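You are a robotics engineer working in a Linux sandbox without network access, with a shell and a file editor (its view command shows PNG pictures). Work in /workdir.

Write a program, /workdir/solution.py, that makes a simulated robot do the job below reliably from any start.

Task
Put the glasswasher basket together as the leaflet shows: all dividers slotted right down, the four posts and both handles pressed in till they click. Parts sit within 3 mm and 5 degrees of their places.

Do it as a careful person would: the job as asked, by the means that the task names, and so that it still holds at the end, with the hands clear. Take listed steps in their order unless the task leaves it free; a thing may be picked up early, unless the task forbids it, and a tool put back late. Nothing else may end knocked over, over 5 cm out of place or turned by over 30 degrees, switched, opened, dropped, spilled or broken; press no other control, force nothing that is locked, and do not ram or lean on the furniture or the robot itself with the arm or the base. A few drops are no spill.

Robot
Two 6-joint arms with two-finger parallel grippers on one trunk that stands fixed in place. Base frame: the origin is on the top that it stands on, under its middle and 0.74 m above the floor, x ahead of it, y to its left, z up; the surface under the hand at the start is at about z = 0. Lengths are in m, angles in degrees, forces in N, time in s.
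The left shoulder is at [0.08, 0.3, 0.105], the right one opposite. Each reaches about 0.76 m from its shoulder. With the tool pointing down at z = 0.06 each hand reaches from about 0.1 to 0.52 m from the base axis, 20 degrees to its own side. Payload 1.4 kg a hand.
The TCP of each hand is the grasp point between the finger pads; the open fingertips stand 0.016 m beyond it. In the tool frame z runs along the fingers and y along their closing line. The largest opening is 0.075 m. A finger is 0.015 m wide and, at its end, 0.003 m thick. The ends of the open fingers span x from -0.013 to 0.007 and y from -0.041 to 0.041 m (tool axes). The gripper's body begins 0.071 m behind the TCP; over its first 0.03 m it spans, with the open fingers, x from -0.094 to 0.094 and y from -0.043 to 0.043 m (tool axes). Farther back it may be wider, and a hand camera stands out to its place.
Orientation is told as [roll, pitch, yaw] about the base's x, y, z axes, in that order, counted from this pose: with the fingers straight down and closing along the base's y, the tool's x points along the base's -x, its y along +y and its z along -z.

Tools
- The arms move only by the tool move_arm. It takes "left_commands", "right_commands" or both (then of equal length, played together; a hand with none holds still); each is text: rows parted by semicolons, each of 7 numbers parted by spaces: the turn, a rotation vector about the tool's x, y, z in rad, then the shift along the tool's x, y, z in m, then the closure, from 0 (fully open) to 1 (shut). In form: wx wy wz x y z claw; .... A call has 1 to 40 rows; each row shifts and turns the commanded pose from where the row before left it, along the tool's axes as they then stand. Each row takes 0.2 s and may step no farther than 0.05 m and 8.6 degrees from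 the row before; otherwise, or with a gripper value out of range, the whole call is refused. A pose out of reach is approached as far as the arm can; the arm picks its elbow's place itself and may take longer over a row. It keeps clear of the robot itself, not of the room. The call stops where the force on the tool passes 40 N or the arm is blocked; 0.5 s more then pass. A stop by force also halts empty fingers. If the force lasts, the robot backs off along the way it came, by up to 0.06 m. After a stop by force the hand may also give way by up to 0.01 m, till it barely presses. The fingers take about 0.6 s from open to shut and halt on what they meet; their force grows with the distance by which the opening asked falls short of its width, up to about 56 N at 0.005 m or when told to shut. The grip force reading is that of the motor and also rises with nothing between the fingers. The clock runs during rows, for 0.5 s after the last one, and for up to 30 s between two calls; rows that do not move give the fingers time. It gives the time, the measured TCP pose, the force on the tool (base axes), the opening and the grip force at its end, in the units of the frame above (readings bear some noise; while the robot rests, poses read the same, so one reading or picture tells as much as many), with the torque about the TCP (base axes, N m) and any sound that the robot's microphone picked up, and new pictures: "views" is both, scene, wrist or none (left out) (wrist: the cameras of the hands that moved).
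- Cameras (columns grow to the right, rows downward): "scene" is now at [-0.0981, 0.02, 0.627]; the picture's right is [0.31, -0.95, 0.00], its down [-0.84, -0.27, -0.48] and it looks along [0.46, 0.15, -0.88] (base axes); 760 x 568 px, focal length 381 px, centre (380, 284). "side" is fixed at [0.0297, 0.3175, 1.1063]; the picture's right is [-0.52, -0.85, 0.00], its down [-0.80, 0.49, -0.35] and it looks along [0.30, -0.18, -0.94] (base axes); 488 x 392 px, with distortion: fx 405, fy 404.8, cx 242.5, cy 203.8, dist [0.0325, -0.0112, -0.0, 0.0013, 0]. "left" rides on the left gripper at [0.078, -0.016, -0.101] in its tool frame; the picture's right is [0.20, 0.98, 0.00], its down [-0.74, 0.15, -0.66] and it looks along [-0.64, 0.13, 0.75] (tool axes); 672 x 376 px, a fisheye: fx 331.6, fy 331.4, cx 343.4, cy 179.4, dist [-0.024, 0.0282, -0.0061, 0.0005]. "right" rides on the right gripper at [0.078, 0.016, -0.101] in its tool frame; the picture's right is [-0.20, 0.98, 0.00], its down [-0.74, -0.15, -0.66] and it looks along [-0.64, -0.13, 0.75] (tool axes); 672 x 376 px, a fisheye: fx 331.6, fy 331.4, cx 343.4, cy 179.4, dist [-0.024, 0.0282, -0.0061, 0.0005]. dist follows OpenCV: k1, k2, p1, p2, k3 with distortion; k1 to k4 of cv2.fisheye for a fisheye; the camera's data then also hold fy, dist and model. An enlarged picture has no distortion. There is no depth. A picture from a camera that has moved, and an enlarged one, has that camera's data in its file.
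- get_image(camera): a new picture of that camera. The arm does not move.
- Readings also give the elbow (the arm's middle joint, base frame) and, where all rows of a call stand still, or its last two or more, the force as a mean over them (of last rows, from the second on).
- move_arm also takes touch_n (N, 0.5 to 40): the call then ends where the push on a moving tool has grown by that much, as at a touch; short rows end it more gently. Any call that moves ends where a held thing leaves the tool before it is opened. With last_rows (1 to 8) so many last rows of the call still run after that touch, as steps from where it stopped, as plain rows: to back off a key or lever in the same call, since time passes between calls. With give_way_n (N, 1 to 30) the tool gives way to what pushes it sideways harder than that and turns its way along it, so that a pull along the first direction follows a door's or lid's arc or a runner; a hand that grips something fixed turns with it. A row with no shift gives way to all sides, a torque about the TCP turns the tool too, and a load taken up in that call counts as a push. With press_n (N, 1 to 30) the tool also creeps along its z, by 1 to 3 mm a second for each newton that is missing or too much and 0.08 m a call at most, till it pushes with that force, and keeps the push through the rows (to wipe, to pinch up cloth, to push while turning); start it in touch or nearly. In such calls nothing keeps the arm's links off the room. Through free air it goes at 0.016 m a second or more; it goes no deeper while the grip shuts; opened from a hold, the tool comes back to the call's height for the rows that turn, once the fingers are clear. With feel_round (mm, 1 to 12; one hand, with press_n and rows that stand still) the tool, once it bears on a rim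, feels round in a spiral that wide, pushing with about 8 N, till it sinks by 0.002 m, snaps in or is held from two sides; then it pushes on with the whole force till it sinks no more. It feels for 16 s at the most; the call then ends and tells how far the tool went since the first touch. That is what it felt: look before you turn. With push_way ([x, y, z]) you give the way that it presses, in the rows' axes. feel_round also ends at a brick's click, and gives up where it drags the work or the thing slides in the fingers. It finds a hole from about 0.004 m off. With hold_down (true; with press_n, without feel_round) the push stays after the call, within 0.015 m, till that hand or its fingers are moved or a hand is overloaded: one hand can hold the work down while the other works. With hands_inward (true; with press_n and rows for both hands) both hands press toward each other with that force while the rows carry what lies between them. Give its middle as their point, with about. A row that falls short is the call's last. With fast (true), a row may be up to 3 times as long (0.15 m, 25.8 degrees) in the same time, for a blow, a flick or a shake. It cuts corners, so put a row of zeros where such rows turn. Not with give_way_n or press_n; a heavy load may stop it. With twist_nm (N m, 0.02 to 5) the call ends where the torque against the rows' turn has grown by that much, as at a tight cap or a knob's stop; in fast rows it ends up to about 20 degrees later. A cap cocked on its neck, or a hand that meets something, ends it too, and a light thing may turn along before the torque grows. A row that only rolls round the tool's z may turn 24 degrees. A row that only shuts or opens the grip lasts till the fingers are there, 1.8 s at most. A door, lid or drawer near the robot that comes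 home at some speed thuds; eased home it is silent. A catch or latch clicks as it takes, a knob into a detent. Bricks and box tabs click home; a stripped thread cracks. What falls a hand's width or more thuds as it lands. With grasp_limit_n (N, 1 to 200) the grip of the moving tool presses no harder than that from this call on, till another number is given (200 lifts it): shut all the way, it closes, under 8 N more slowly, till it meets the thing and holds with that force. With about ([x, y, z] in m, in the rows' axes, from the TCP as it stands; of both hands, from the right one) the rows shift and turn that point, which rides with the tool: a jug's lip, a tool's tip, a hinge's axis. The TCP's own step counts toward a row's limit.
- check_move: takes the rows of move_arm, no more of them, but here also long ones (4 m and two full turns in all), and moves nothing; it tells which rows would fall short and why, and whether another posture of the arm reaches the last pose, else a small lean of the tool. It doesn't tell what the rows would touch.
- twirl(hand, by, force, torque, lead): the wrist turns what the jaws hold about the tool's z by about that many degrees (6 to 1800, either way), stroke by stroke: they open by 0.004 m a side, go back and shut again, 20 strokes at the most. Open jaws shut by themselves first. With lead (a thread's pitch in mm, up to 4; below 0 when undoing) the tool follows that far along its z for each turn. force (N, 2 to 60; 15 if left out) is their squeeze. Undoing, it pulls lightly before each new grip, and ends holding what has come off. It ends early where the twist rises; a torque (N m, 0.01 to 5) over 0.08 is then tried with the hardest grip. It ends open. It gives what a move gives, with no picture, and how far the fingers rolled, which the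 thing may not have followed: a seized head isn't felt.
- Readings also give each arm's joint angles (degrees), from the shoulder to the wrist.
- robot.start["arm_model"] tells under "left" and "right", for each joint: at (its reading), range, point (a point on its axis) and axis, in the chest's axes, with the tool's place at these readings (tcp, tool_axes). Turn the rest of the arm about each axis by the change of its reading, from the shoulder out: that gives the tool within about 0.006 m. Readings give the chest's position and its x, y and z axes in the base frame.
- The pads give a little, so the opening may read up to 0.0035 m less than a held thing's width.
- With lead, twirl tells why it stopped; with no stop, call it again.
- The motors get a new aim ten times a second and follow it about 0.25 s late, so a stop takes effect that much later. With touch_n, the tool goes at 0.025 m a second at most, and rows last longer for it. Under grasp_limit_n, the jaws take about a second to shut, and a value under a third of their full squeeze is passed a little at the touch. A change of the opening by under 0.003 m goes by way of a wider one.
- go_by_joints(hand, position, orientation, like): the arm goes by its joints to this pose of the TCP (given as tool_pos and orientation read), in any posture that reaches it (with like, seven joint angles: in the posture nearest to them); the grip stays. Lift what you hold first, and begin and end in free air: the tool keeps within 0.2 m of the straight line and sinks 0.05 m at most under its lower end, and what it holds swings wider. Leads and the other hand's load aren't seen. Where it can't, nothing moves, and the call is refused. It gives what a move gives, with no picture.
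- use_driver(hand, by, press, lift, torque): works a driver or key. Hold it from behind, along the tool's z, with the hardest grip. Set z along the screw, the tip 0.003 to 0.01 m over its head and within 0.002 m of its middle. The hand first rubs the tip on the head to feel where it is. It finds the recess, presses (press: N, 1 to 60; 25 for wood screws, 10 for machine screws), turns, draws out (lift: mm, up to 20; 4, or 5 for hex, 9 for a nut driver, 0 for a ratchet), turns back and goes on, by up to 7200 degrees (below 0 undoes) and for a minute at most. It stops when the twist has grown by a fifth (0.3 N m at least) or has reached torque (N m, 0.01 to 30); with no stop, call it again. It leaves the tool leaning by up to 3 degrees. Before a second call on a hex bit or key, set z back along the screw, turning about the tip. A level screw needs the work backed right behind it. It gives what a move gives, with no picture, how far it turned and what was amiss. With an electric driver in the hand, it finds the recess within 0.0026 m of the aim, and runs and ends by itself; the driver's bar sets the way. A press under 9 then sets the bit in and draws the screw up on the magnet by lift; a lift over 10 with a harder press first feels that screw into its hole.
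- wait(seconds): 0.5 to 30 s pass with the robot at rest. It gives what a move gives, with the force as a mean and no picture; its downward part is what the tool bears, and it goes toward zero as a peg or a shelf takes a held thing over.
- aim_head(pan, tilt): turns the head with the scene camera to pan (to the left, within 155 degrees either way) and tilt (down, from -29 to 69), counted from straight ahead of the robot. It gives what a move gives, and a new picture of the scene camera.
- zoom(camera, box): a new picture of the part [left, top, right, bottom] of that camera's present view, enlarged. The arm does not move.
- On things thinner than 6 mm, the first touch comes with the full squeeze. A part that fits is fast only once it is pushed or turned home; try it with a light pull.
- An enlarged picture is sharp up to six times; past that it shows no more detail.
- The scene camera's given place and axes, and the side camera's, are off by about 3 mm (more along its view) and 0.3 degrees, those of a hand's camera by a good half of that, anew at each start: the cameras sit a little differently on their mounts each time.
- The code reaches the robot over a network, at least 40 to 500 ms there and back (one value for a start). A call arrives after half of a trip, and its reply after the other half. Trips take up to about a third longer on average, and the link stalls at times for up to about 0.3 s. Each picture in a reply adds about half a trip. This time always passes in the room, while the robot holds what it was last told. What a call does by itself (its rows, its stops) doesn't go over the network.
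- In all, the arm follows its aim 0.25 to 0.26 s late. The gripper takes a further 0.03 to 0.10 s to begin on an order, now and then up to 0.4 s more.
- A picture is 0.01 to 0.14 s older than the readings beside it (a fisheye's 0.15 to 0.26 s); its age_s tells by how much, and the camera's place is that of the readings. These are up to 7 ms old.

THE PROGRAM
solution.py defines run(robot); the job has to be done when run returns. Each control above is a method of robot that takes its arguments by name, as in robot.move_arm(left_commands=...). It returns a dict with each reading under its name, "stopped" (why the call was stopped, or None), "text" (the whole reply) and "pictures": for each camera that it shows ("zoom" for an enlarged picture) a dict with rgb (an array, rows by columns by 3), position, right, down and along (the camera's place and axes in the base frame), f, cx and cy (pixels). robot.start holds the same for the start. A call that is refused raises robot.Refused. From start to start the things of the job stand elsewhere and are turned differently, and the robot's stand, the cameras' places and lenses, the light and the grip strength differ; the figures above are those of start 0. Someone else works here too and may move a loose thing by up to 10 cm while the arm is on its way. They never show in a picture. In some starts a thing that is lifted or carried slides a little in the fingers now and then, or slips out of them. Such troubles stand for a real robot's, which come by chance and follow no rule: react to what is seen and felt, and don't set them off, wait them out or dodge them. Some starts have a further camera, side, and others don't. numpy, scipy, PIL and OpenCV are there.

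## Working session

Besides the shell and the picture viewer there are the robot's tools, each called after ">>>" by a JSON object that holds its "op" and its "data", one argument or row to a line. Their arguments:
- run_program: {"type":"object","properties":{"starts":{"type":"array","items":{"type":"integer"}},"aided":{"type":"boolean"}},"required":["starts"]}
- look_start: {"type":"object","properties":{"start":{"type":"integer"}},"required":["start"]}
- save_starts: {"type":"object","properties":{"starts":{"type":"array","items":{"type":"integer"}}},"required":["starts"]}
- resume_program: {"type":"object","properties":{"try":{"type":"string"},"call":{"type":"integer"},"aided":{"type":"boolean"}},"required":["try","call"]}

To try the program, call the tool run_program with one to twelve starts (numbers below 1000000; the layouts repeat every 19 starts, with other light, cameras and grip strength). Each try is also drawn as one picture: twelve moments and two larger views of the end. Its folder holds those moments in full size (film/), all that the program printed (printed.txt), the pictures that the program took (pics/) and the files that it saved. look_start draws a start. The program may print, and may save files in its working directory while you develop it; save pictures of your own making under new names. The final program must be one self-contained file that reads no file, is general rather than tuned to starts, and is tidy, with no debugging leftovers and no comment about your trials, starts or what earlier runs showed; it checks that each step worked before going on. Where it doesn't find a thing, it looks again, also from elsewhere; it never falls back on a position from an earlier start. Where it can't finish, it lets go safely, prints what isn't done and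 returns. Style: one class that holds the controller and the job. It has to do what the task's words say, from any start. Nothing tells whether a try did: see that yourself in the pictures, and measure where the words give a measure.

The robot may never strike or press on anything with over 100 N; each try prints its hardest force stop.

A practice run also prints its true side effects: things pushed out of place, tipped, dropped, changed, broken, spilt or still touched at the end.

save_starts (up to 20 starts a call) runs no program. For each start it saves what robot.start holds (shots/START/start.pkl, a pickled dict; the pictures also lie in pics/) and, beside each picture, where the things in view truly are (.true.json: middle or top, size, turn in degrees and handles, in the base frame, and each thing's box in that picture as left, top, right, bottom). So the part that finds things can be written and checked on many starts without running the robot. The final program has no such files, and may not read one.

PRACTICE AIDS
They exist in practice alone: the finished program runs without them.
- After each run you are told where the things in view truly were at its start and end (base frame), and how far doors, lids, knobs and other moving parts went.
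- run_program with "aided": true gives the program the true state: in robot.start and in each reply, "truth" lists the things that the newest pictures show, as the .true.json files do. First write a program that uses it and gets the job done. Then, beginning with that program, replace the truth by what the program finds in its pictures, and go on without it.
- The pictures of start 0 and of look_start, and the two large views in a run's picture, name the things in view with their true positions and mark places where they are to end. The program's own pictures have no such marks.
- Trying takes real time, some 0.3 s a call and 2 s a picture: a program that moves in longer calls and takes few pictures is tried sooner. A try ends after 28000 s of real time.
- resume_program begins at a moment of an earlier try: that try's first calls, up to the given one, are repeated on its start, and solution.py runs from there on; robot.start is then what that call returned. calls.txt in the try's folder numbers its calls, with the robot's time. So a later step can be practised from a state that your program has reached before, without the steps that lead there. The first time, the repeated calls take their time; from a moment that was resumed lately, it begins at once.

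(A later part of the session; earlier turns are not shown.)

View /workdir/tmp/scene4.png

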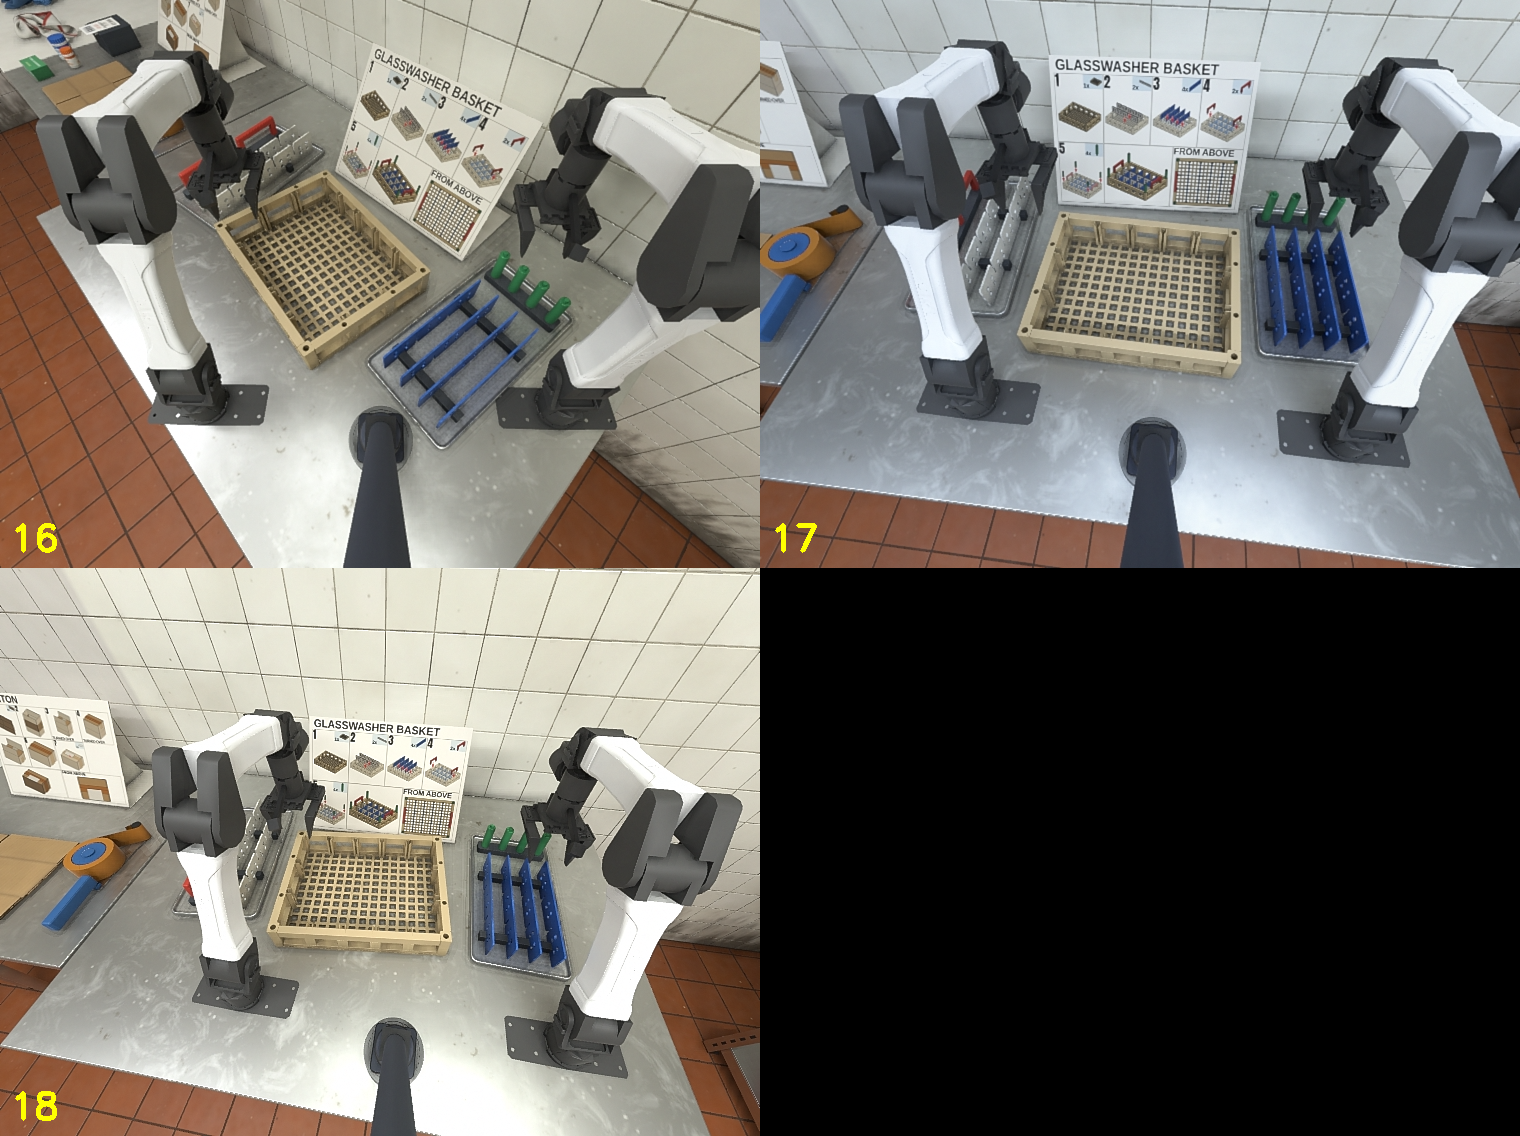

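>>> {"op": "look_start", "data": {
  "start": 16
}}

```text
time_s: 0.0
left_tool_pos: [0.3992, 0.2941, 0.1215]
left_orientation: [-0.7, 0.2, 0.1]
left_force: [-0.2, -0.9, 0.5]
left_wrist_torque: [-0.03, -0.04, 0.01]
left_gripper_width: 0.0752
left_gripper_force: 0.1
left_joint angles: [0.6, 25.2, 0.0, 74.6, 80.4, 89.3, 0.7]
left_elbow: [0.191, 0.2961, 0.3475]
right_tool_pos: [0.3063, -0.2955, 0.1265]
right_orientation: [0.6, 0.8, -0.1]
right_force: [-0.1, 0.7, -0.3]
right_wrist_torque: [0.03, 0.01, 0.06]
right_gripper_width: 0.075
right_gripper_force: 0.0
right_joint angles: [0.5, 4.6, 0.0, 99.6, 76.6, 89.4, 0.6]
right_elbow: [0.101, -0.2996, 0.3694]
chest position: [0.0, -0.0001, 0.1049]
chest axes: [[1.0, 0.0, 0.0], [0.0, 1.0, 0.0], [0.0, 0.0, 1.0]]
head pan, tilt: [0.8, 57.5]
pictures: runs/002_start16/pics/000_scene.png, runs/002_start16/pics/000_right.png, runs/002_start16/pics/000_left.png, runs/002_start16/pics/000_side.png
```

>>> {"op": "save_starts", "data": {
  "starts": [19,20,21,22,26,28,30,35,38,54,73,47,57,66]
}}

```text
shots/19: start.pkl, pics/000_scene.true.json, pics/000_right.true.json, pics/000_left.true.json, pics/000_side.true.json
shots/20: start.pkl, pics/000_scene.true.json, pics/000_right.true.json, pics/000_left.true.json, pics/000_side.true.json
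shots/21: start.pkl, pics/000_scene.true.json, pics/000_right.true.json, pics/000_left.true.json, pics/000_side.true.json
shots/22: start.pkl, pics/000_scene.true.json, pics/000_right.true.json, pics/000_left.true.json, pics/000_side.true.json
shots/26: start.pkl, pics/000_scene.true.json, pics/000_right.true.json, pics/000_left.true.json, pics/000_side.true.json
shots/28: start.pkl, pics/000_scene.true.json, pics/000_right.true.json, pics/000_left.true.json, pics/000_side.true.json
shots/30: start.pkl, pics/000_scene.true.json, pics/000_right.true.json, pics/000_left.true.json, pics/000_side.true.json
shots/35: start.pkl, pics/000_scene.true.json, pics/000_right.true.json, pics/000_left.true.json, pics/000_side.true.json
shots/38: start.pkl, pics/000_scene.true.json, pics/000_right.true.json, pics/000_left.true.json, pics/000_side.true.json
shots/54: start.pkl, pics/000_scene.true.json, pics/000_right.true.json, pics/000_left.true.json, pics/000_side.true.json
shots/73: start.pkl, pics/000_scene.true.json, pics/000_right.true.json, pics/000_left.true.json, pics/000_side.true.json
shots/47: start.pkl, pics/000_scene.true.json, pics/000_right.true.json, pics/000_left.true.json, pics/000_side.true.json
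shots/57: start.pkl, pics/000_scene.true.json, pics/000_right.true.json, pics/000_left.true.json, pics/000_side.true.json
shots/66: start.pkl, pics/000_scene.true.json, pics/000_right.true.json, pics/000_left.true.json, pics/000_side.true.json
```

```bash
cd /workdir; cat > solution.py <<'E'
import numpy as np, pickle
def run(robot):
    print(robot.start.get('truth'))
    print([m for m in dir(robot) if not m.startswith('_')])
    r=robot.aim_head(pan=0,tilt=55)
    print(r['text'])
    p=r['pictures']['scene']
    def box(P,w):
        d=np.array(P)-p['position']; z=d@p['along']
        u=p['cx']+p['f']*(d@p['right'])/z; v=p['cy']+p['f']*(d@p['down'])/z
        h=w*0.747
        return [int(u-w/2),int(v-h/2),int(u+w/2),int(v+h/2)]
    for P,w in [([0.58,0.05,0.13],240),([0.6,0.13,0.18],120),([0.6,-0.04,0.18],120),([0.55,0.13,0.06],120),([0.55,-0.04,0.06],120),([0.287,0.05,0.04],260),([0.38,-0.08,0.05],126),([0.2,-0.08,0.05],126),([0.38,0.17,0.05],126),([0.2,0.17,0.05],126)]:
        r=robot.zoom(camera='scene',box=box(P,w))
        print({k:(v if k!='rgb' else v.shape) for k,v in r['pictures']['zoom'].items()}, r.keys())
E
```

```text
(no output)
```

>>> {"op": "run_program", "data": {
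  "starts": [17],
  "aided": true
}}

```text
start 17: the program ran to its end; ended at 5 s after 11 calls; force stops 0; side effects: none; picture: runs/004_start17/film.png
truly, at the start (base frame, m): glasswasher basket middle [0.287, 0.052, 0.036], turned -92.0 degrees; long divider middle [0.396, 0.392, 0.034], turned 2.0 degrees; long divider middle [0.398, 0.342, 0.034], turned 2.0 degrees; cross divider middle [0.327, -0.208, 0.034], turned -90.0 degrees; cross divider middle [0.327, -0.253, 0.034], turned -90.0 degrees; cross divider middle [0.327, -0.298, 0.034], turned -90.0 degrees; cross divider middle [0.327, -0.343, 0.034], turned -90.0 degrees; stacking post middle [0.51, -0.208, 0.052], turned -90.0 degrees; stacking post middle [0.51, -0.253, 0.052], turned -90.0 degrees; stacking post middle [0.51, -0.298, 0.052], turned -90.0 degrees; stacking post middle [0.51, -0.343, 0.052], turned -90.0 degrees; basket handle middle [0.309, 0.459, 0.039], turned -88.0 degrees; basket handle middle [0.479, 0.465, 0.039], turned -88.0 degrees; basket post pan middle [0.37, -0.275, 0.012], turned -90.0 degrees; basket handle pan middle [0.395, 0.407, 0.012], turned -88.0 degrees; glasswasher basket leaflet middle [0.624, 0.061, 0.133], turned -88.0 degrees
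truly, at the end (base frame, m): glasswasher basket middle [0.287, 0.052, 0.036], turned -92.0 degrees; long divider middle [0.396, 0.392, 0.034], turned 2.0 degrees; long divider middle [0.398, 0.342, 0.034], turned 2.0 degrees; cross divider middle [0.327, -0.208, 0.034], turned -90.0 degrees; cross divider middle [0.327, -0.253, 0.034], turned -90.0 degrees; cross divider middle [0.327, -0.298, 0.034], turned -90.0 degrees; cross divider middle [0.327, -0.343, 0.034], turned -90.0 degrees; stacking post middle [0.51, -0.208, 0.052], turned -90.0 degrees; stacking post middle [0.51, -0.253, 0.052], turned -90.0 degrees; stacking post middle [0.51, -0.298, 0.052], turned -90.0 degrees; stacking post middle [0.51, -0.343, 0.052], turned -90.0 degrees; basket handle middle [0.309, 0.459, 0.039], turned -88.0 degrees; basket handle middle [0.479, 0.465, 0.039], turned -88.0 degrees; basket post pan middle [0.37, -0.275, 0.012], turned -90.0 degrees; basket handle pan middle [0.395, 0.407, 0.012], turned -88.0 degrees; glasswasher basket leaflet middle [0.624, 0.061, 0.133], turned -88.0 degrees
ng': array([ 5.734e-01, -4.000e-04, -8.192e-01]), 'f': 2341.9, 'cx': 746.0, 'cy': 826.8, 'age_s': 0.111, 'rgb': (568, 760, 3)} dict_keys(['stopped', 'text', '6.31 times; it has an f, cx and cy of its own', 'truth', 'pictures'])
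{'position': array([-0.0879, -0.    ,  0.6346]), 'right': array([-7.e-04, -1.e+00,  0.e+00]), 'down': array([-8.192e-01,  6.000e-04, -5.734e-01]), 'along': array([ 5.734e-01, -4.000e-04, -8.192e-01]), 'f': 2341.9, 'cx': 272.7, 'cy': 826.8, 'age_s': 0.101, 'rgb': (568, 760, 3)} dict_keys(['stopped', 'text', '6.31 times; it has an f, cx and cy of its own', 'truth', 'pictures'])
{'position': array([-0.0879, -0.    ,  0.6346]), 'right': array([-7.e-04, -1.e+00,  0.e+00]), 'down': array([-8.192e-01,  6.000e-04, -5.734e-01]), 'along': array([ 5.734e-01, -4.000e-04, -8.192e-01]), 'f': 1084.7, 'cx': 458.9, 'cy': 234.3, 'age_s': 0.1, 'rgb': (568, 760, 3)} dict_keys(['stopped', 'text', '2.92 times; it has an f, cx and cy of its own', 'truth', 'pictures'])
{'position': array([-0.0879, -0.    ,  0.6346]), 'right': array([-7.e-04, -1.e+00,  0.e+00]), 'down': array([-8.192e-01,  6.000e-04, -5.734e-01]), 'along': array([ 5.734e-01, -4.000e-04, -8.192e-01]), 'f': 2238.2, 'cx': 144.8, 'cy': 428.8, 'age_s': 0.123, 'rgb': (568, 760, 3)} dict_keys(['stopped', 'text', '6.03 times; it has an f, cx and cy of its own', 'truth', 'pictures'])
{'position': array([-0.0879, -0.    ,  0.6346]), 'right': array([-7.e-04, -1.e+00,  0.e+00]), 'down': array([-8.192e-01,  6.000e-04, -5.734e-01]), 'along': array([ 5.734e-01, -4.000e-04, -8.192e-01]), 'f': 2238.2, 'cx': 108.6, 'cy': -59.8, 'age_s': 0.122, 'rgb': (568, 760, 3)} dict_keys(['stopped', 'text', '6.03 times; it has an f, cx and cy of its own', 'truth', 'pictures'])
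{'position': array([-0.0879, -0.    ,  0.6346]), 'right': array([-7.e-04, -1.e+00,  0.e+00]), 'down': array([-8.192e-01,  6.000e-04, -5.734e-01]), 'along': array([ 5.734e-01, -4.000e-04, -8.192e-01]), 'f': 2238.2, 'cx': 892.7, 'cy': 428.8, 'age_s': 0.111, 'rgb': (568, 760, 3)} dict_keys(['stopped', 'text', '6.03 times; it has an f, cx and cy of its own', 'truth', 'pictures'])
{'position': array([-0.0879, -0.    ,  0.6346]), 'right': array([-7.e-04, -1.e+00,  0.e+00]), 'down': array([-8.192e-01,  6.000e-04, -5.734e-01]), 'along': array([ 5.734e-01, -4.000e-04, -8.192e-01]), 'f': 2238.2, 'cx': 977.1, 'cy': -59.8, 'age_s': 0.101, 'rgb': (568, 760, 3)} dict_keys(['stopped', 'text', '6.03 times; it has an f, cx and cy of its own', 'truth', 'pictures'])
```

```bash
cd /workdir; ls runs/004_start17 runs/004_start17/pics; head -c 5000 runs/004_start17/printed.txt; python3 -c "
import json,glob
for s in [19,20,21,22,26,28,30,35,38,54,73,47,57,66]:
    T={}
    for f in glob.glob(f'shots/{s}/pics/*.true.json'):
        for t in json.load(open(f))['things']:
            T[t['name']]=t
    print(s,s%19,[(T[n]['centre'][:2],T[n]['yaw']) for n in ['glasswasher basket','basket handle pan','basket post pan'] if n in T])
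"
```

```text
runs/004_start17:
calls.txt
film
film.png
pics
printed.txt
solution.py

runs/004_start17/pics:
000_left.json
000_left.png
000_right.json
000_right.png
000_scene.json
000_scene.png
000_side.json
000_side.png
001_scene.json
001_scene.png
002_zoom.json
002_zoom.png
003_zoom.json
003_zoom.png
004_zoom.json
004_zoom.png
005_zoom.json
005_zoom.png
006_zoom.json
006_zoom.png
007_zoom.json
007_zoom.png
008_zoom.json
008_zoom.png
009_zoom.json
009_zoom.png
010_zoom.json
010_zoom.png
011_zoom.json
011_zoom.png
[{'name': 'glasswasher basket', 'centre': [0.287, 0.052, 0.036], 'size': [0.37, 0.285, 0.072], 'yaw': -92.0, 'tilt': 0, 'foot_top_z': [0.0, 0.072]}, {'name': 'long divider', 'centre': [0.396, 0.392, 0.034], 'size': [0.334, 0.004, 0.06], 'yaw': 2.0, 'tilt': 0, 'foot_top_z': [0.004, 0.064]}, {'name': 'long divider', 'centre': [0.398, 0.342, 0.034], 'size': [0.334, 0.004, 0.06], 'yaw': 2.0, 'tilt': 0, 'foot_top_z': [0.004, 0.064]}, {'name': 'cross divider', 'centre': [0.327, -0.208, 0.034], 'size': [0.004, 0.246, 0.06], 'yaw': -90.0, 'tilt': 0, 'foot_top_z': [0.004, 0.064]}, {'name': 'cross divider', 'centre': [0.327, -0.253, 0.034], 'size': [0.004, 0.246, 0.06], 'yaw': -90.0, 'tilt': 0, 'foot_top_z': [0.004, 0.064]}, {'name': 'cross divider', 'centre': [0.327, -0.298, 0.034], 'size': [0.004, 0.246, 0.06], 'yaw': -90.0, 'tilt': 0, 'foot_top_z': [0.004, 0.064]}, {'name': 'cross divider', 'centre': [0.327, -0.343, 0.034], 'size': [0.004, 0.246, 0.06], 'yaw': -90.0, 'tilt': 0, 'foot_top_z': [0.004, 0.064]}, {'name': 'stacking post', 'centre': [0.51, -0.208, 0.052], 'size': [0.02, 0.02, 0.092], 'yaw': -90.0, 'tilt': 0, 'foot_top_z': [0.006, 0.098]}, {'name': 'stacking post', 'centre': [0.51, -0.253, 0.052], 'size': [0.02, 0.02, 0.092], 'yaw': -90.0, 'tilt': 0, 'foot_top_z':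 [0.006, 0.098]}, {'name': 'stacking post', 'centre': [0.51, -0.298, 0.052], 'size': [0.02, 0.02, 0.092], 'yaw': -90.0, 'tilt': 0, 'foot_top_z': [0.006, 0.098]}, {'name': 'stacking post', 'centre': [0.51, -0.343, 0.052], 'size': [0.02, 0.02, 0.092], 'yaw': -90.0, 'tilt': 0, 'foot_top_z': [0.006, 0.098]}, {'name': 'basket handle', 'centre': [0.309, 0.459, 0.039], 'size': [0.014, 0.126, 0.066], 'yaw': -88.0, 'tilt': 0, 'foot_top_z': [0.006, 0.072]}, {'name': 'basket handle', 'centre': [0.479, 0.465, 0.039], 'size': [0.014, 0.126, 0.066], 'yaw': -88.0, 'tilt': 0, 'foot_top_z': [0.006, 0.072]}, {'name': 'basket post pan', 'centre': [0.37, -0.275, 0.012], 'size': [0.2, 0.37, 0.024], 'yaw': -90.0, 'tilt': 0, 'foot_top_z': [0.0, 0.024]}, {'name': 'basket handle pan', 'centre': [0.395, 0.407, 0.012], 'size': [0.2, 0.37, 0.024], 'yaw': -88.0, 'tilt': 0, 'foot_top_z': [0.0, 0.024]}, {'name': 'glasswasher basket leaflet', 'centre': [0.624, 0.061, 0.133], 'size': [0.42, 0.193, 0.265], 'yaw': -88.0, 'tilt': 0, 'foot_top_z': [0.0, 0.265]}]
['Refused', 'start']
time_s: 1.2
left_tool_pos: [0.3991, 0.2944, 0.116]
left_orientation: [-0.5, 0.2, 0.0]
left_force: [-0.4, 0.4, 0.7]
left_wrist_torque: [0.02, 0.02, 0.01]
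left_gripper_width: 0.0751
left_gripper_force: 0.1
left_joint angles: [0.6, 25.1, 0.0, 75.9, 79.2, 89.4, 0.6]
left_elbow: [0.193, 0.3002, 0.3437]
right_tool_pos: [0.3992, -0.2946, 0.1211]
right_orientation: [0.5, 1.0, -0.1]
right_force: [-0.5, 0.1, 0.7]
right_wrist_torque: [-0.04, -0.02, -0.02]
right_gripper_width: 0.0749
right_gripper_force: 0.1
right_joint angles: [0.6, 26.0, 0.0, 73.5, 81.4, 89.5, 0.7]
right_elbow: [0.1967, -0.2969, 0.3403]
chest position: [0.0, 0.0, 0.1049]
chest axes: [[1.0, 0.0, 0.0], [0.0, 1.0, 0.0], [0.0, 0.0, 1.0]]
head pan, tilt: [0.0, 55.0]
{'position': array([-0.0879, -0.    ,  0.6346]), 'right': array([-7.e-04, -1.e+00,  0.e+00]), 'down': array([-8.192e-01,  6.000e-04, -5.734e-01]), 'along': array([ 5.734e-01, -4.000e-04, -8.192e-01]), 'f': 1175.1, 'cx': 456.0, 'cy': 665.6, 'age_s': 0.1, 'rgb': (568, 760, 3)} dict_keys(['stopped', 'text', '3.17 times; it has an f, cx and cy of its own', 'truth', 'pictures'])
{'position': array([-0.0879, -0.    ,  0.6346]), 'right': array([-7.e-04, -1.e+00,  0.e+00]), 'down': array([-8.192e-01,  6.000e-04, -5.734e-01]), 'along': array([ 5.734e-01, -4.000e-04, -8.192e-01]), 'f': 2341.9, 'cx': 783.9, 'cy': 1211.7, 'age_s': 0.1, 'rgb': (568, 760, 3)} dict_keys(['stopped', 'text', '6.31 times; it has an f, cx and cy of its own', 'truth', 'pictures'])
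{'position': array([-0.0879, -0.    ,  0.6346]), 'right': array([-7.e-04, -1.e+00,  0.e+00]), 'down': array([-8.192e-01,  6.000e-04, -5.734e-01]), 'along': array([ 5.734e-01, -4.000e-04, -8.192e-01]), 'f': 2341.9, 'cx': 260.1, 'cy': 1211.7, 'age_s': 0.122, 'rgb': (568, 760, 3)} dict_keys(['stopped', 'text', '6.31 times; it has an f, cx and cy of its own', 'truth', 'pictures'])
{'position': array([-0.0879, -0.    ,  0.6346]), 'right': array([-7.e-04, -1.e+00,  0.e+00]), 'down': array([-8.192e-01,  6.000e-04, -5.734e-01]), 'along': array([ 5.734e-01, -4.000e-04, -8.192e-01]), 'f': 2341.9, 'cx': 746.0, 'cy': 826.8, 'age_s': 0.111, 'rgb': (568, 760, 3)} dict_keys(['stopped', 'text', '6.31 times; it has an f, cx and cy of its own', 'truth', 'pictures'])
{'position': array([-0.0879, -0.    ,  0.6346]), 'right': array([-7.e-04, -1.e+00,  0.e+00]), 'down': array([-8.192e-01,  6.000e-04, -5.734e-01]), 'along': array([ 5.734e-01, -4.000e-04, -8.192e-01]), 'f': 2341.9, 'cx': 272.7, 'cy': 826.8, 'age_s': 0.101, 'rgb': (568, 760, 3)} dict_keys(['stopped', 'text', '6.31 times; it has an f, cx and cy of its own', 'truth', 'pictures'])
{'position': array([-0.0879, 19 0 [([0.302, 0.203], -87.0), ([0.384, 0.558], -80.0), ([0.356, -0.143], -94.0)]
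20 1 [([0.294, -0.005], -94.0), ([0.347, 0.364], -87.0), ([0.328, -0.348], -93.0)]
21 2 [([0.311, -0.005], -92.0), ([0.403, 0.362], -97.0), ([0.373, -0.336], -90.0)]
22 3 [([0.283, -0.006], 171.0), ([0.355, 0.349], -93.0), ([0.399, -0.344], -95.0)]
26 7 [([0.346, -0.092], -90.0), ([0.395, 0.26], -94.0), ([0.401, -0.443], -92.0)]
28 9 [([0.328, 0.215], -87.0), ([0.351, 0.56], -83.0), ([0.351, -0.131], -91.0)]
30 11 [([0.269, 0.034], 6.0), ([0.363, 0.36], -91.0), ([0.396, -0.346], -92.0)]
35 16 [([0.355, 0.132], -142.0), ([0.652, 0.348], -127.0), ([0.181, -0.173], -139.0)]
38 0 [([0.302, 0.203], -87.0), ([0.384, 0.558], -80.0), ([0.356, -0.143], -94.0)]
54 16 [([0.355, 0.132], -142.0), ([0.652, 0.348], -127.0), ([0.181, -0.173], -139.0)]
73 16 [([0.355, 0.132], -142.0), ([0.652, 0.348], -127.0), ([0.181, -0.173], -139.0)]
47 9 [([0.328, 0.215], -87.0), ([0.351, 0.56], -83.0), ([0.351, -0.131], -91.0)]
57 0 [([0.302, 0.203], -87.0), ([0.384, 0.558], -80.0), ([0.356, -0.143], -94.0)]
66 9 [([0.328, 0.215], -87.0), ([0.351, 0.56], -83.0), ([0.351, -0.131], -91.0)]
```

```bash
cd /workdir; cat > mont.py <<'E'
import sys,cv2,numpy as np
def mont(files,out,cols=2,scale=1.0):
    ims=[cv2.imread(f) if isinstance(f,str) else f for f in files]
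    h=max(i.shape[0] for i in ims); w=max(i.shape[1] for i in ims)
    ims=[cv2.copyMakeBorder(i,0,h-i.shape[0],0,w-i.shape[1],0) for i in ims]
    while len(ims)%cols: ims.append(np.zeros_like(ims[0]))
    M=np.vstack([np.hstack(ims[i:i+cols]) for i in range(0,len(ims),cols)])
    if scale!=1: M=cv2.resize(M,None,fx=scale,fy=scale,interpolation=cv2.INTER_AREA if scale<1 else cv2.INTER_CUBIC)
    cv2.imwrite(out,M)
if __name__=='__main__':
    mont(sys.argv[4:],sys.argv[1],int(sys.argv[2]),float(sys.argv[3]))
E
P=runs/004_start17/pics; python3 mont.py tmp/a.png 2 1 $P/003_zoom.png $P/004_zoom.png $P/005_zoom.png $P/006_zoom.png;  python3 mont.py tmp/b.png 2 1 $P/010_zoom.png $P/008_zoom.png $P/011_zoom.png $P/009_zoom.png
```

```text
(no output)
```

View /workdir/tmp/a.png

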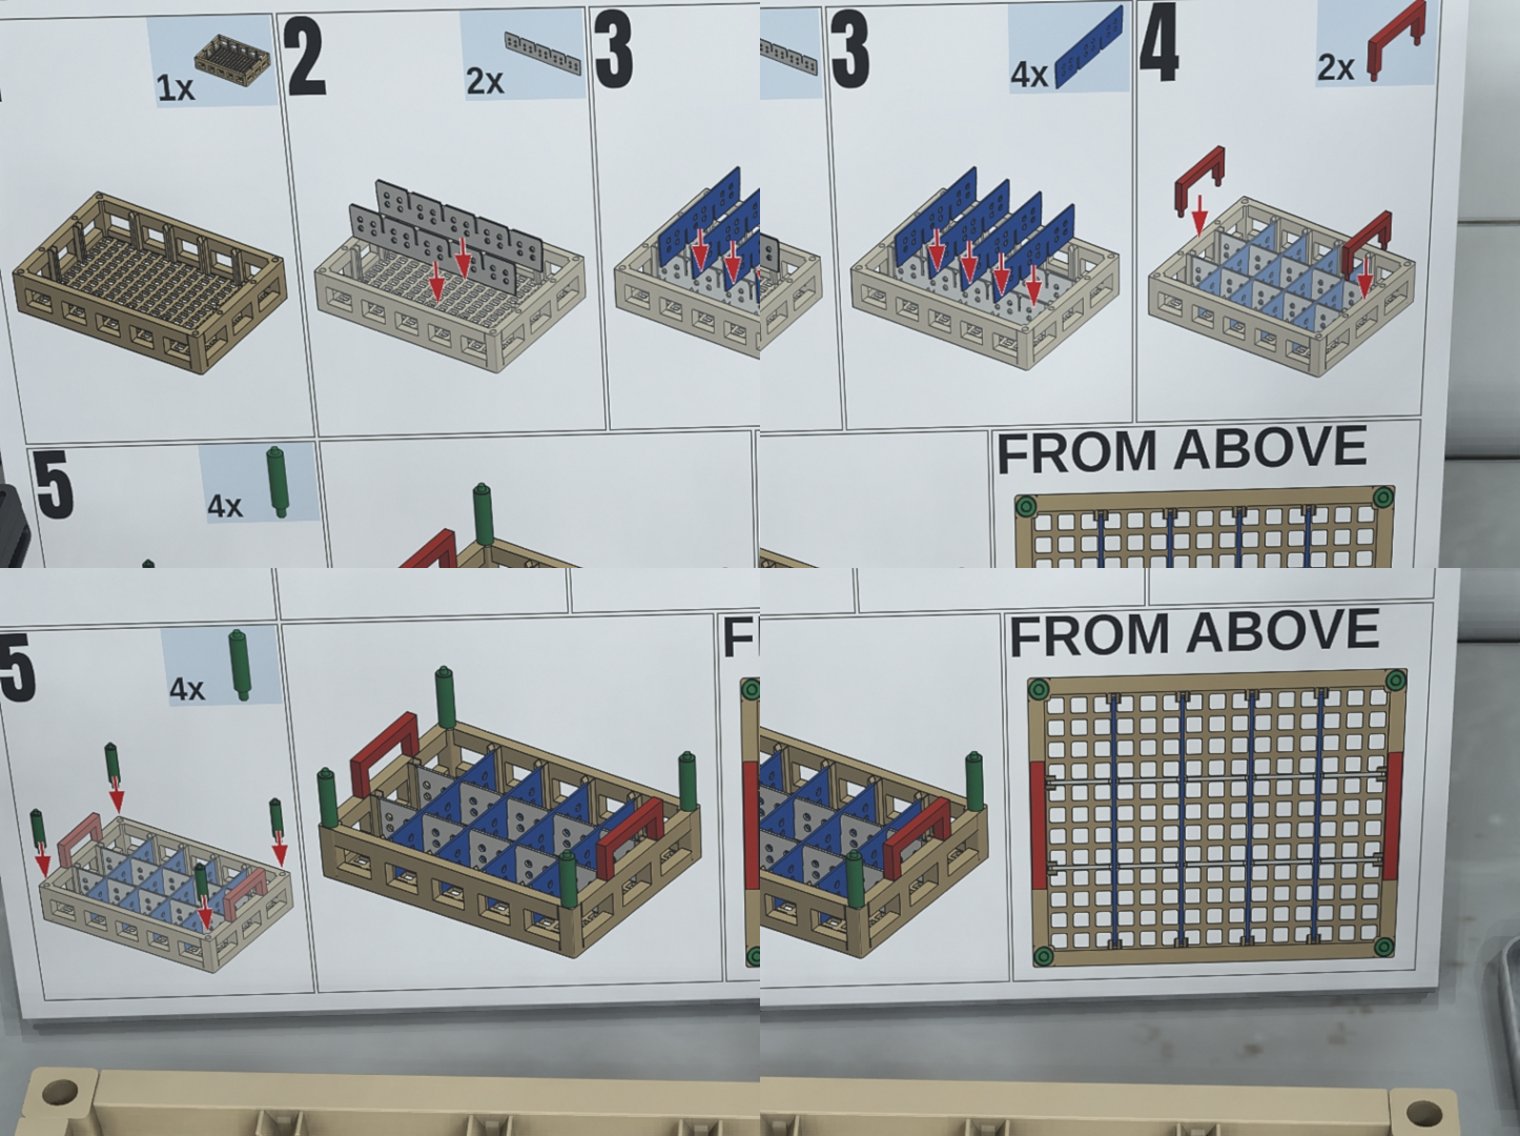

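View /workdir/tmp/b.png

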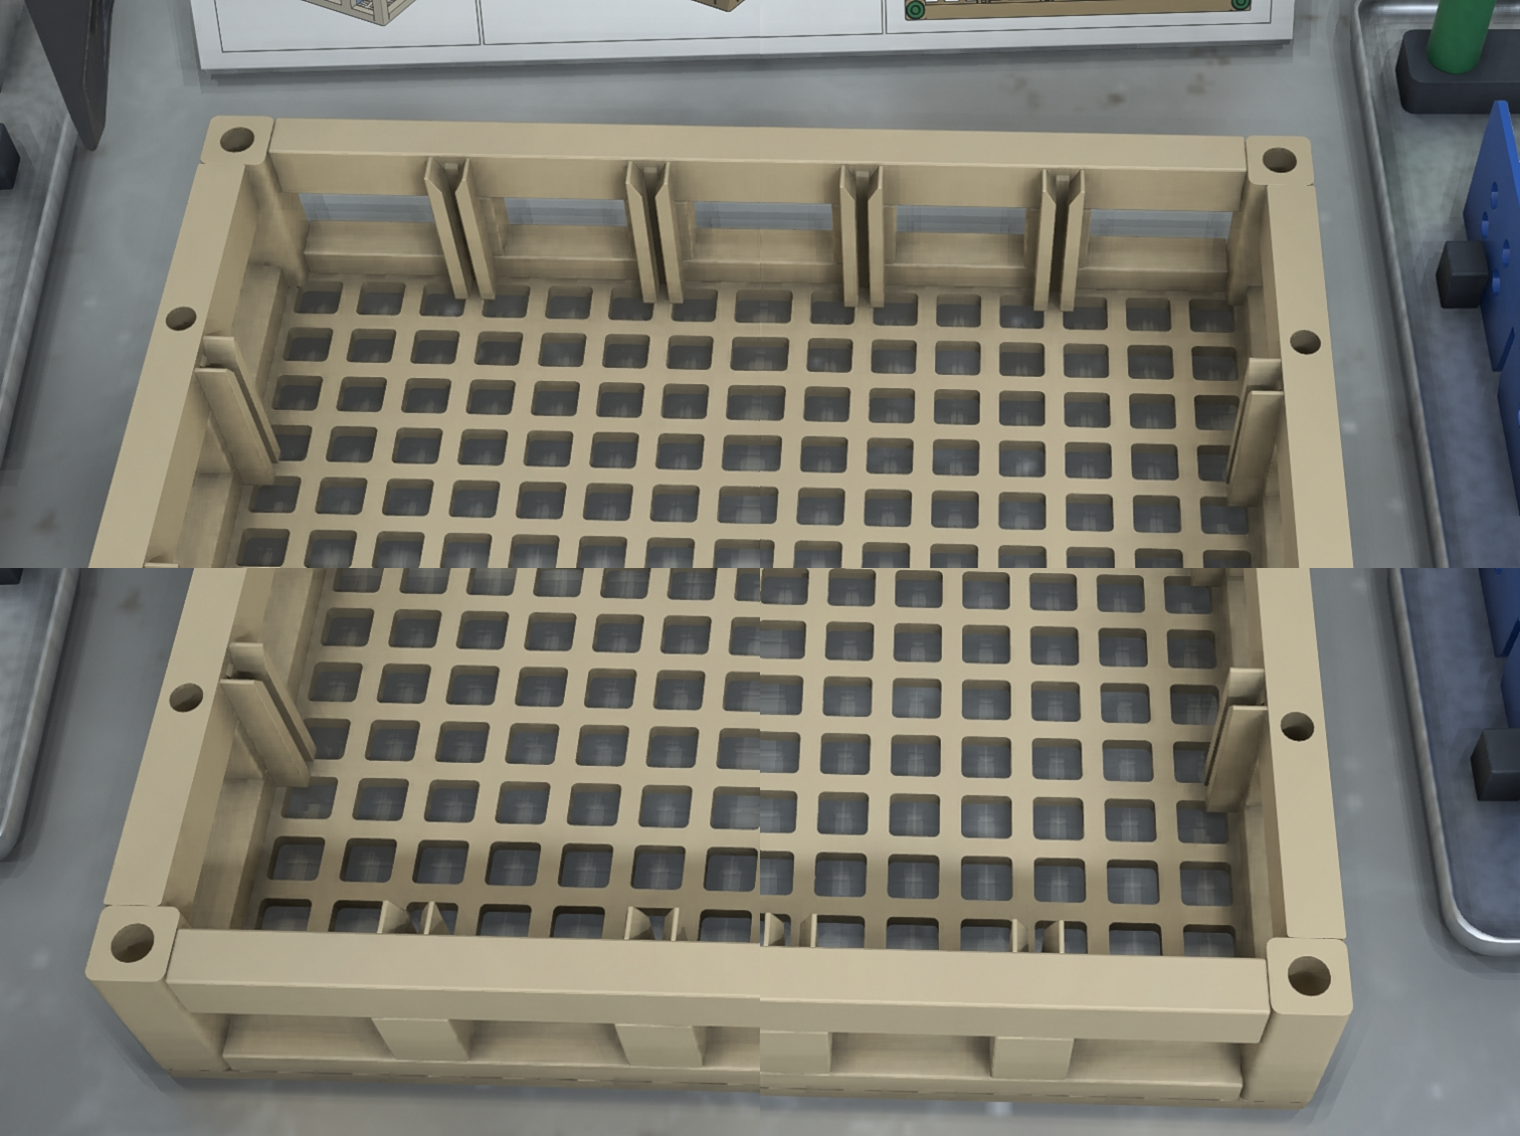

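```bash
cd /workdir; cat > solution.py <<'E'
import numpy as np, pickle, time, os, sys
def run(robot):
    print(os.getcwd(), os.listdir('.'), os.path.exists('/workdir/mont.py'), os.cpu_count())
    def show(tag,r,h='left'):
        print(tag, r['time_s'], r[h+'_tool_pos'], r[h+'_orientation'], r[h+'_force'], r[h+'_joint angles'], r['stopped'])
    def mv(tag,rows,**k):
        r=robot.move_arm(left_commands='; '.join(' '.join('%.5f'%v for v in row) for row in rows),**k); show(tag,r); return r
    Z=[0,0,0,0,0,0,0]
    show('start',robot.start)
    r=mv('zero',[Z]); print(r['text']); print(r.keys())
    for i in range(2): mv('zero',[Z])
    print(robot.check_move(left_commands='0 0 0 -0.3 0 0 0')['text'])
    print(robot.check_move(left_commands='0 0 0 0 0 -0.03 0')['text'])
    mv('up20',[[0,0,0,0,0,-0.02,0]])
    mv('zero',[Z])
    mv('back60',[[0,0,0,0.03,0,0,0]]*2)
    mv('zero',[Z])
    for ax,name in [(4,'y'),(3,'x'),(5,'z')]:
        for s in [1,1,1,1,1,1,-1,-1,-1,-1,-1,-1,-1,-1,-1,-1,-1,-1,1,1,1,1,1,1]:
            row=list(Z); row[ax]=0.002*s
            mv('%s%+d'%(name,2*s),[row])
    r=robot.go_by_joints(hand='left',position=[0.3,0.05,0.16],orientation=[0,0,-45]); show('gbj',r); print(r['text'])
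    mv('zero',[Z]);mv('zero',[Z])
    r=robot.go_by_joints(hand='left',position=[0.3,0.05,0.16],orientation=[0,0,-45]); show('gbj',r)
    r=mv('zero',[Z],views='wrist'); print(r['text'])
    r=robot.get_image(camera='left'); print(r['text'])
    r=robot.zoom(camera='left',box=[224,100,448,226]); print(r['text']); print({k:(v if k!='rgb' else v.shape) for k,v in r['pictures']['zoom'].items()})
    r=robot.zoom(camera='left',box=[0,0,672,376]); print(r['text']); print({k:(v if k!='rgb' else v.shape) for k,v in r['pictures']['zoom'].items()})
    r=robot.zoom(camera='left',box=[0,0,200,200]); print(r['text']); print({k:(v if k!='rgb' else v.shape) for k,v in r['pictures']['zoom'].items()})
    r=robot.zoom(camera='scene',box=[300,200,400,400]); print(r['text']); print({k:(v if k!='rgb' else v.shape) for k,v in r['pictures']['zoom'].items()})
    r=robot.zoom(camera='side',box=[200,100,400,300]); print(r['text']); print({k:(v if k!='rgb' else v.shape) for k,v in r['pictures']['zoom'].items()})
E
```

```text
(no output)
```

>>> {"op": "run_program", "data": {
  "starts": [17]
}}

```text
start 17: the program crashed; ended at 77 s after 82 calls; force stops 0; side effects: none; picture: runs/005_start17/film.png
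truly, at the start (base frame, m): glasswasher basket middle [0.287, 0.052, 0.036], turned -92.0 degrees; long divider middle [0.396, 0.392, 0.034], turned 2.0 degrees; long divider middle [0.398, 0.342, 0.034], turned 2.0 degrees; cross divider middle [0.327, -0.208, 0.034], turned -90.0 degrees; cross divider middle [0.327, -0.253, 0.034], turned -90.0 degrees; cross divider middle [0.327, -0.298, 0.034], turned -90.0 degrees; cross divider middle [0.327, -0.343, 0.034], turned -90.0 degrees; stacking post middle [0.51, -0.208, 0.052], turned -90.0 degrees; stacking post middle [0.51, -0.253, 0.052], turned -90.0 degrees; stacking post middle [0.51, -0.298, 0.052], turned -90.0 degrees; stacking post middle [0.51, -0.343, 0.052], turned -90.0 degrees; basket handle middle [0.309, 0.459, 0.039], turned -88.0 degrees; basket handle middle [0.479, 0.465, 0.039], turned -88.0 degrees; basket post pan middle [0.37, -0.275, 0.012], turned -90.0 degrees; basket handle pan middle [0.395, 0.407, 0.012], turned -88.0 degrees; glasswasher basket leaflet middle [0.624, 0.061, 0.133], turned -88.0 degrees
truly, at the end (base frame, m): glasswasher basket middle [0.287, 0.052, 0.036], turned -92.0 degrees; long divider middle [0.396, 0.392, 0.034], turned 2.0 degrees; long divider middle [0.398, 0.342, 0.034], turned 2.0 degrees; cross divider middle [0.327, -0.208, 0.034], turned -90.0 degrees; cross divider middle [0.327, -0.253, 0.034], turned -90.0 degrees; cross divider middle [0.327, -0.298, 0.034], turned -90.0 degrees; cross divider middle [0.327, -0.343, 0.034], turned -90.0 degrees; stacking post middle [0.51, -0.208, 0.052], turned -90.0 degrees; stacking post middle [0.51, -0.253, 0.052], turned -90.0 degrees; stacking post middle [0.51, -0.298, 0.052], turned -90.0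 degrees; stacking post middle [0.51, -0.343, 0.052], turned -90.0 degrees; basket handle middle [0.309, 0.459, 0.039], turned -88.0 degrees; basket handle middle [0.479, 0.465, 0.039], turned -88.0 degrees; basket post pan middle [0.37, -0.275, 0.012], turned -90.0 degrees; basket handle pan middle [0.395, 0.407, 0.012], turned -88.0 degrees; glasswasher basket leaflet middle [0.624, 0.061, 0.133], turned -88.0 degrees
 0.0, 91.9, 77.3, 89.5, 1.0] None
z-2 62.5 [0.338, 0.2942, 0.1232] [-0.5, 1.3, 0.2] [0.4, -0.9, -1.8] [0.7, 12.1, 0.0, 91.8, 77.4, 89.5, 1.0] None
z-2 63.5 [0.3395, 0.2942, 0.126] [-0.5, 1.0, 0.2] [0.2, -0.5, -2.3] [0.7, 12.1, 0.0, 91.1, 77.8, 89.5, 0.9] None
z-2 64.5 [0.3393, 0.2942, 0.1284] [-0.5, 1.0, 0.2] [-1.1, -0.7, -2.2] [0.7, 12.1, 0.0, 90.6, 78.3, 89.5, 0.9] None
z-2 65.4 [0.3391, 0.2943, 0.1307] [-0.5, 1.0, 0.2] [0.4, -0.4, -1.7] [0.7, 12.1, 0.0, 90.1, 78.8, 89.5, 0.9] None
z-2 66.4 [0.3398, 0.2933, 0.1332] [-0.5, 0.8, 0.1] [-3.2, -1.2, -1.8] [0.9, 12.1, 0.0, 89.4, 79.2, 89.5, 1.0] None
z-2 67.4 [0.3393, 0.2941, 0.1349] [-0.5, 0.9, 0.2] [-0.6, -0.7, -2.3] [0.7, 12.1, 0.0, 89.1, 79.7, 89.5, 1.0] None
z-2 68.3 [0.3396, 0.2941, 0.1369] [-0.5, 0.9, 0.2] [-0.1, -0.6, -1.7] [0.7, 12.1, 0.0, 88.7, 80.1, 89.5, 0.9] None
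z-2 69.3 [0.3393, 0.294, 0.1386] [-0.5, 0.8, 0.2] [-0.3, -0.2, -1.7] [0.7, 12.1, 0.0, 88.3, 80.5, 89.5, 0.9] None
z-2 70.3 [0.3396, 0.2944, 0.1412] [-0.5, 0.8, 0.2] [-0.2, -0.6, -1.6] [0.7, 12.1, 0.0, 87.7, 81.0, 89.5, 0.9] None
z-2 71.2 [0.34, 0.2944, 0.144] [-0.5, 0.6, 0.2] [-1.3, -0.3, -0.9] [0.7, 12.1, 0.0, 87.0, 81.5, 89.5, 0.9] None
z+2 72.2 [0.3405, 0.2943, 0.1439] [-0.5, 0.5, 0.2] [1.9, -0.4, -0.5] [0.7, 12.1, 0.0, 87.0, 81.4, 89.5, 0.9] None
z+2 73.2 [0.3405, 0.2944, 0.1439] [-0.5, 0.5, 0.2] [2.0, -0.9, 1.6] [0.7, 12.0, 0.0, 87.1, 81.4, 89.5, 0.9] None
z+2 74.1 [0.3391, 0.2942, 0.1422] [-0.5, 0.8, 0.2] [2.7, -0.9, 0.8] [0.7, 12.0, 0.0, 87.4, 81.3, 89.5, 0.9] None
z+2 75.1 [0.3386, 0.2946, 0.1395] [-0.5, 1.0, 0.3] [6.8, -1.6, 2.5] [0.7, 12.0, 0.0, 88.2, 80.8, 89.5, 0.9] None
z+2 76.1 [0.3385, 0.2944, 0.1373] [-0.5, 1.1, 0.2] [3.1, 0.0, 1.7] [0.7, 12.0, 0.0, 88.7, 80.4, 89.5, 0.9] None
z+2 77.0 [0.3391, 0.2942, 0.1356] [-0.5, 0.9, 0.2] [2.4, -0.4, 1.2] [0.7, 12.0, 0.0, 89.0, 79.9, 89.5, 0.9] None
Traceback (most recent call last):
  File "solution.py", line 22, in run
    r=robot.go_by_joints(hand='left',position=[0.3,0.05,0.16],orientation=[0,0,-45]); show('gbj',r); print(r['text'])
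Refused: it found no way there; nothing moved
```

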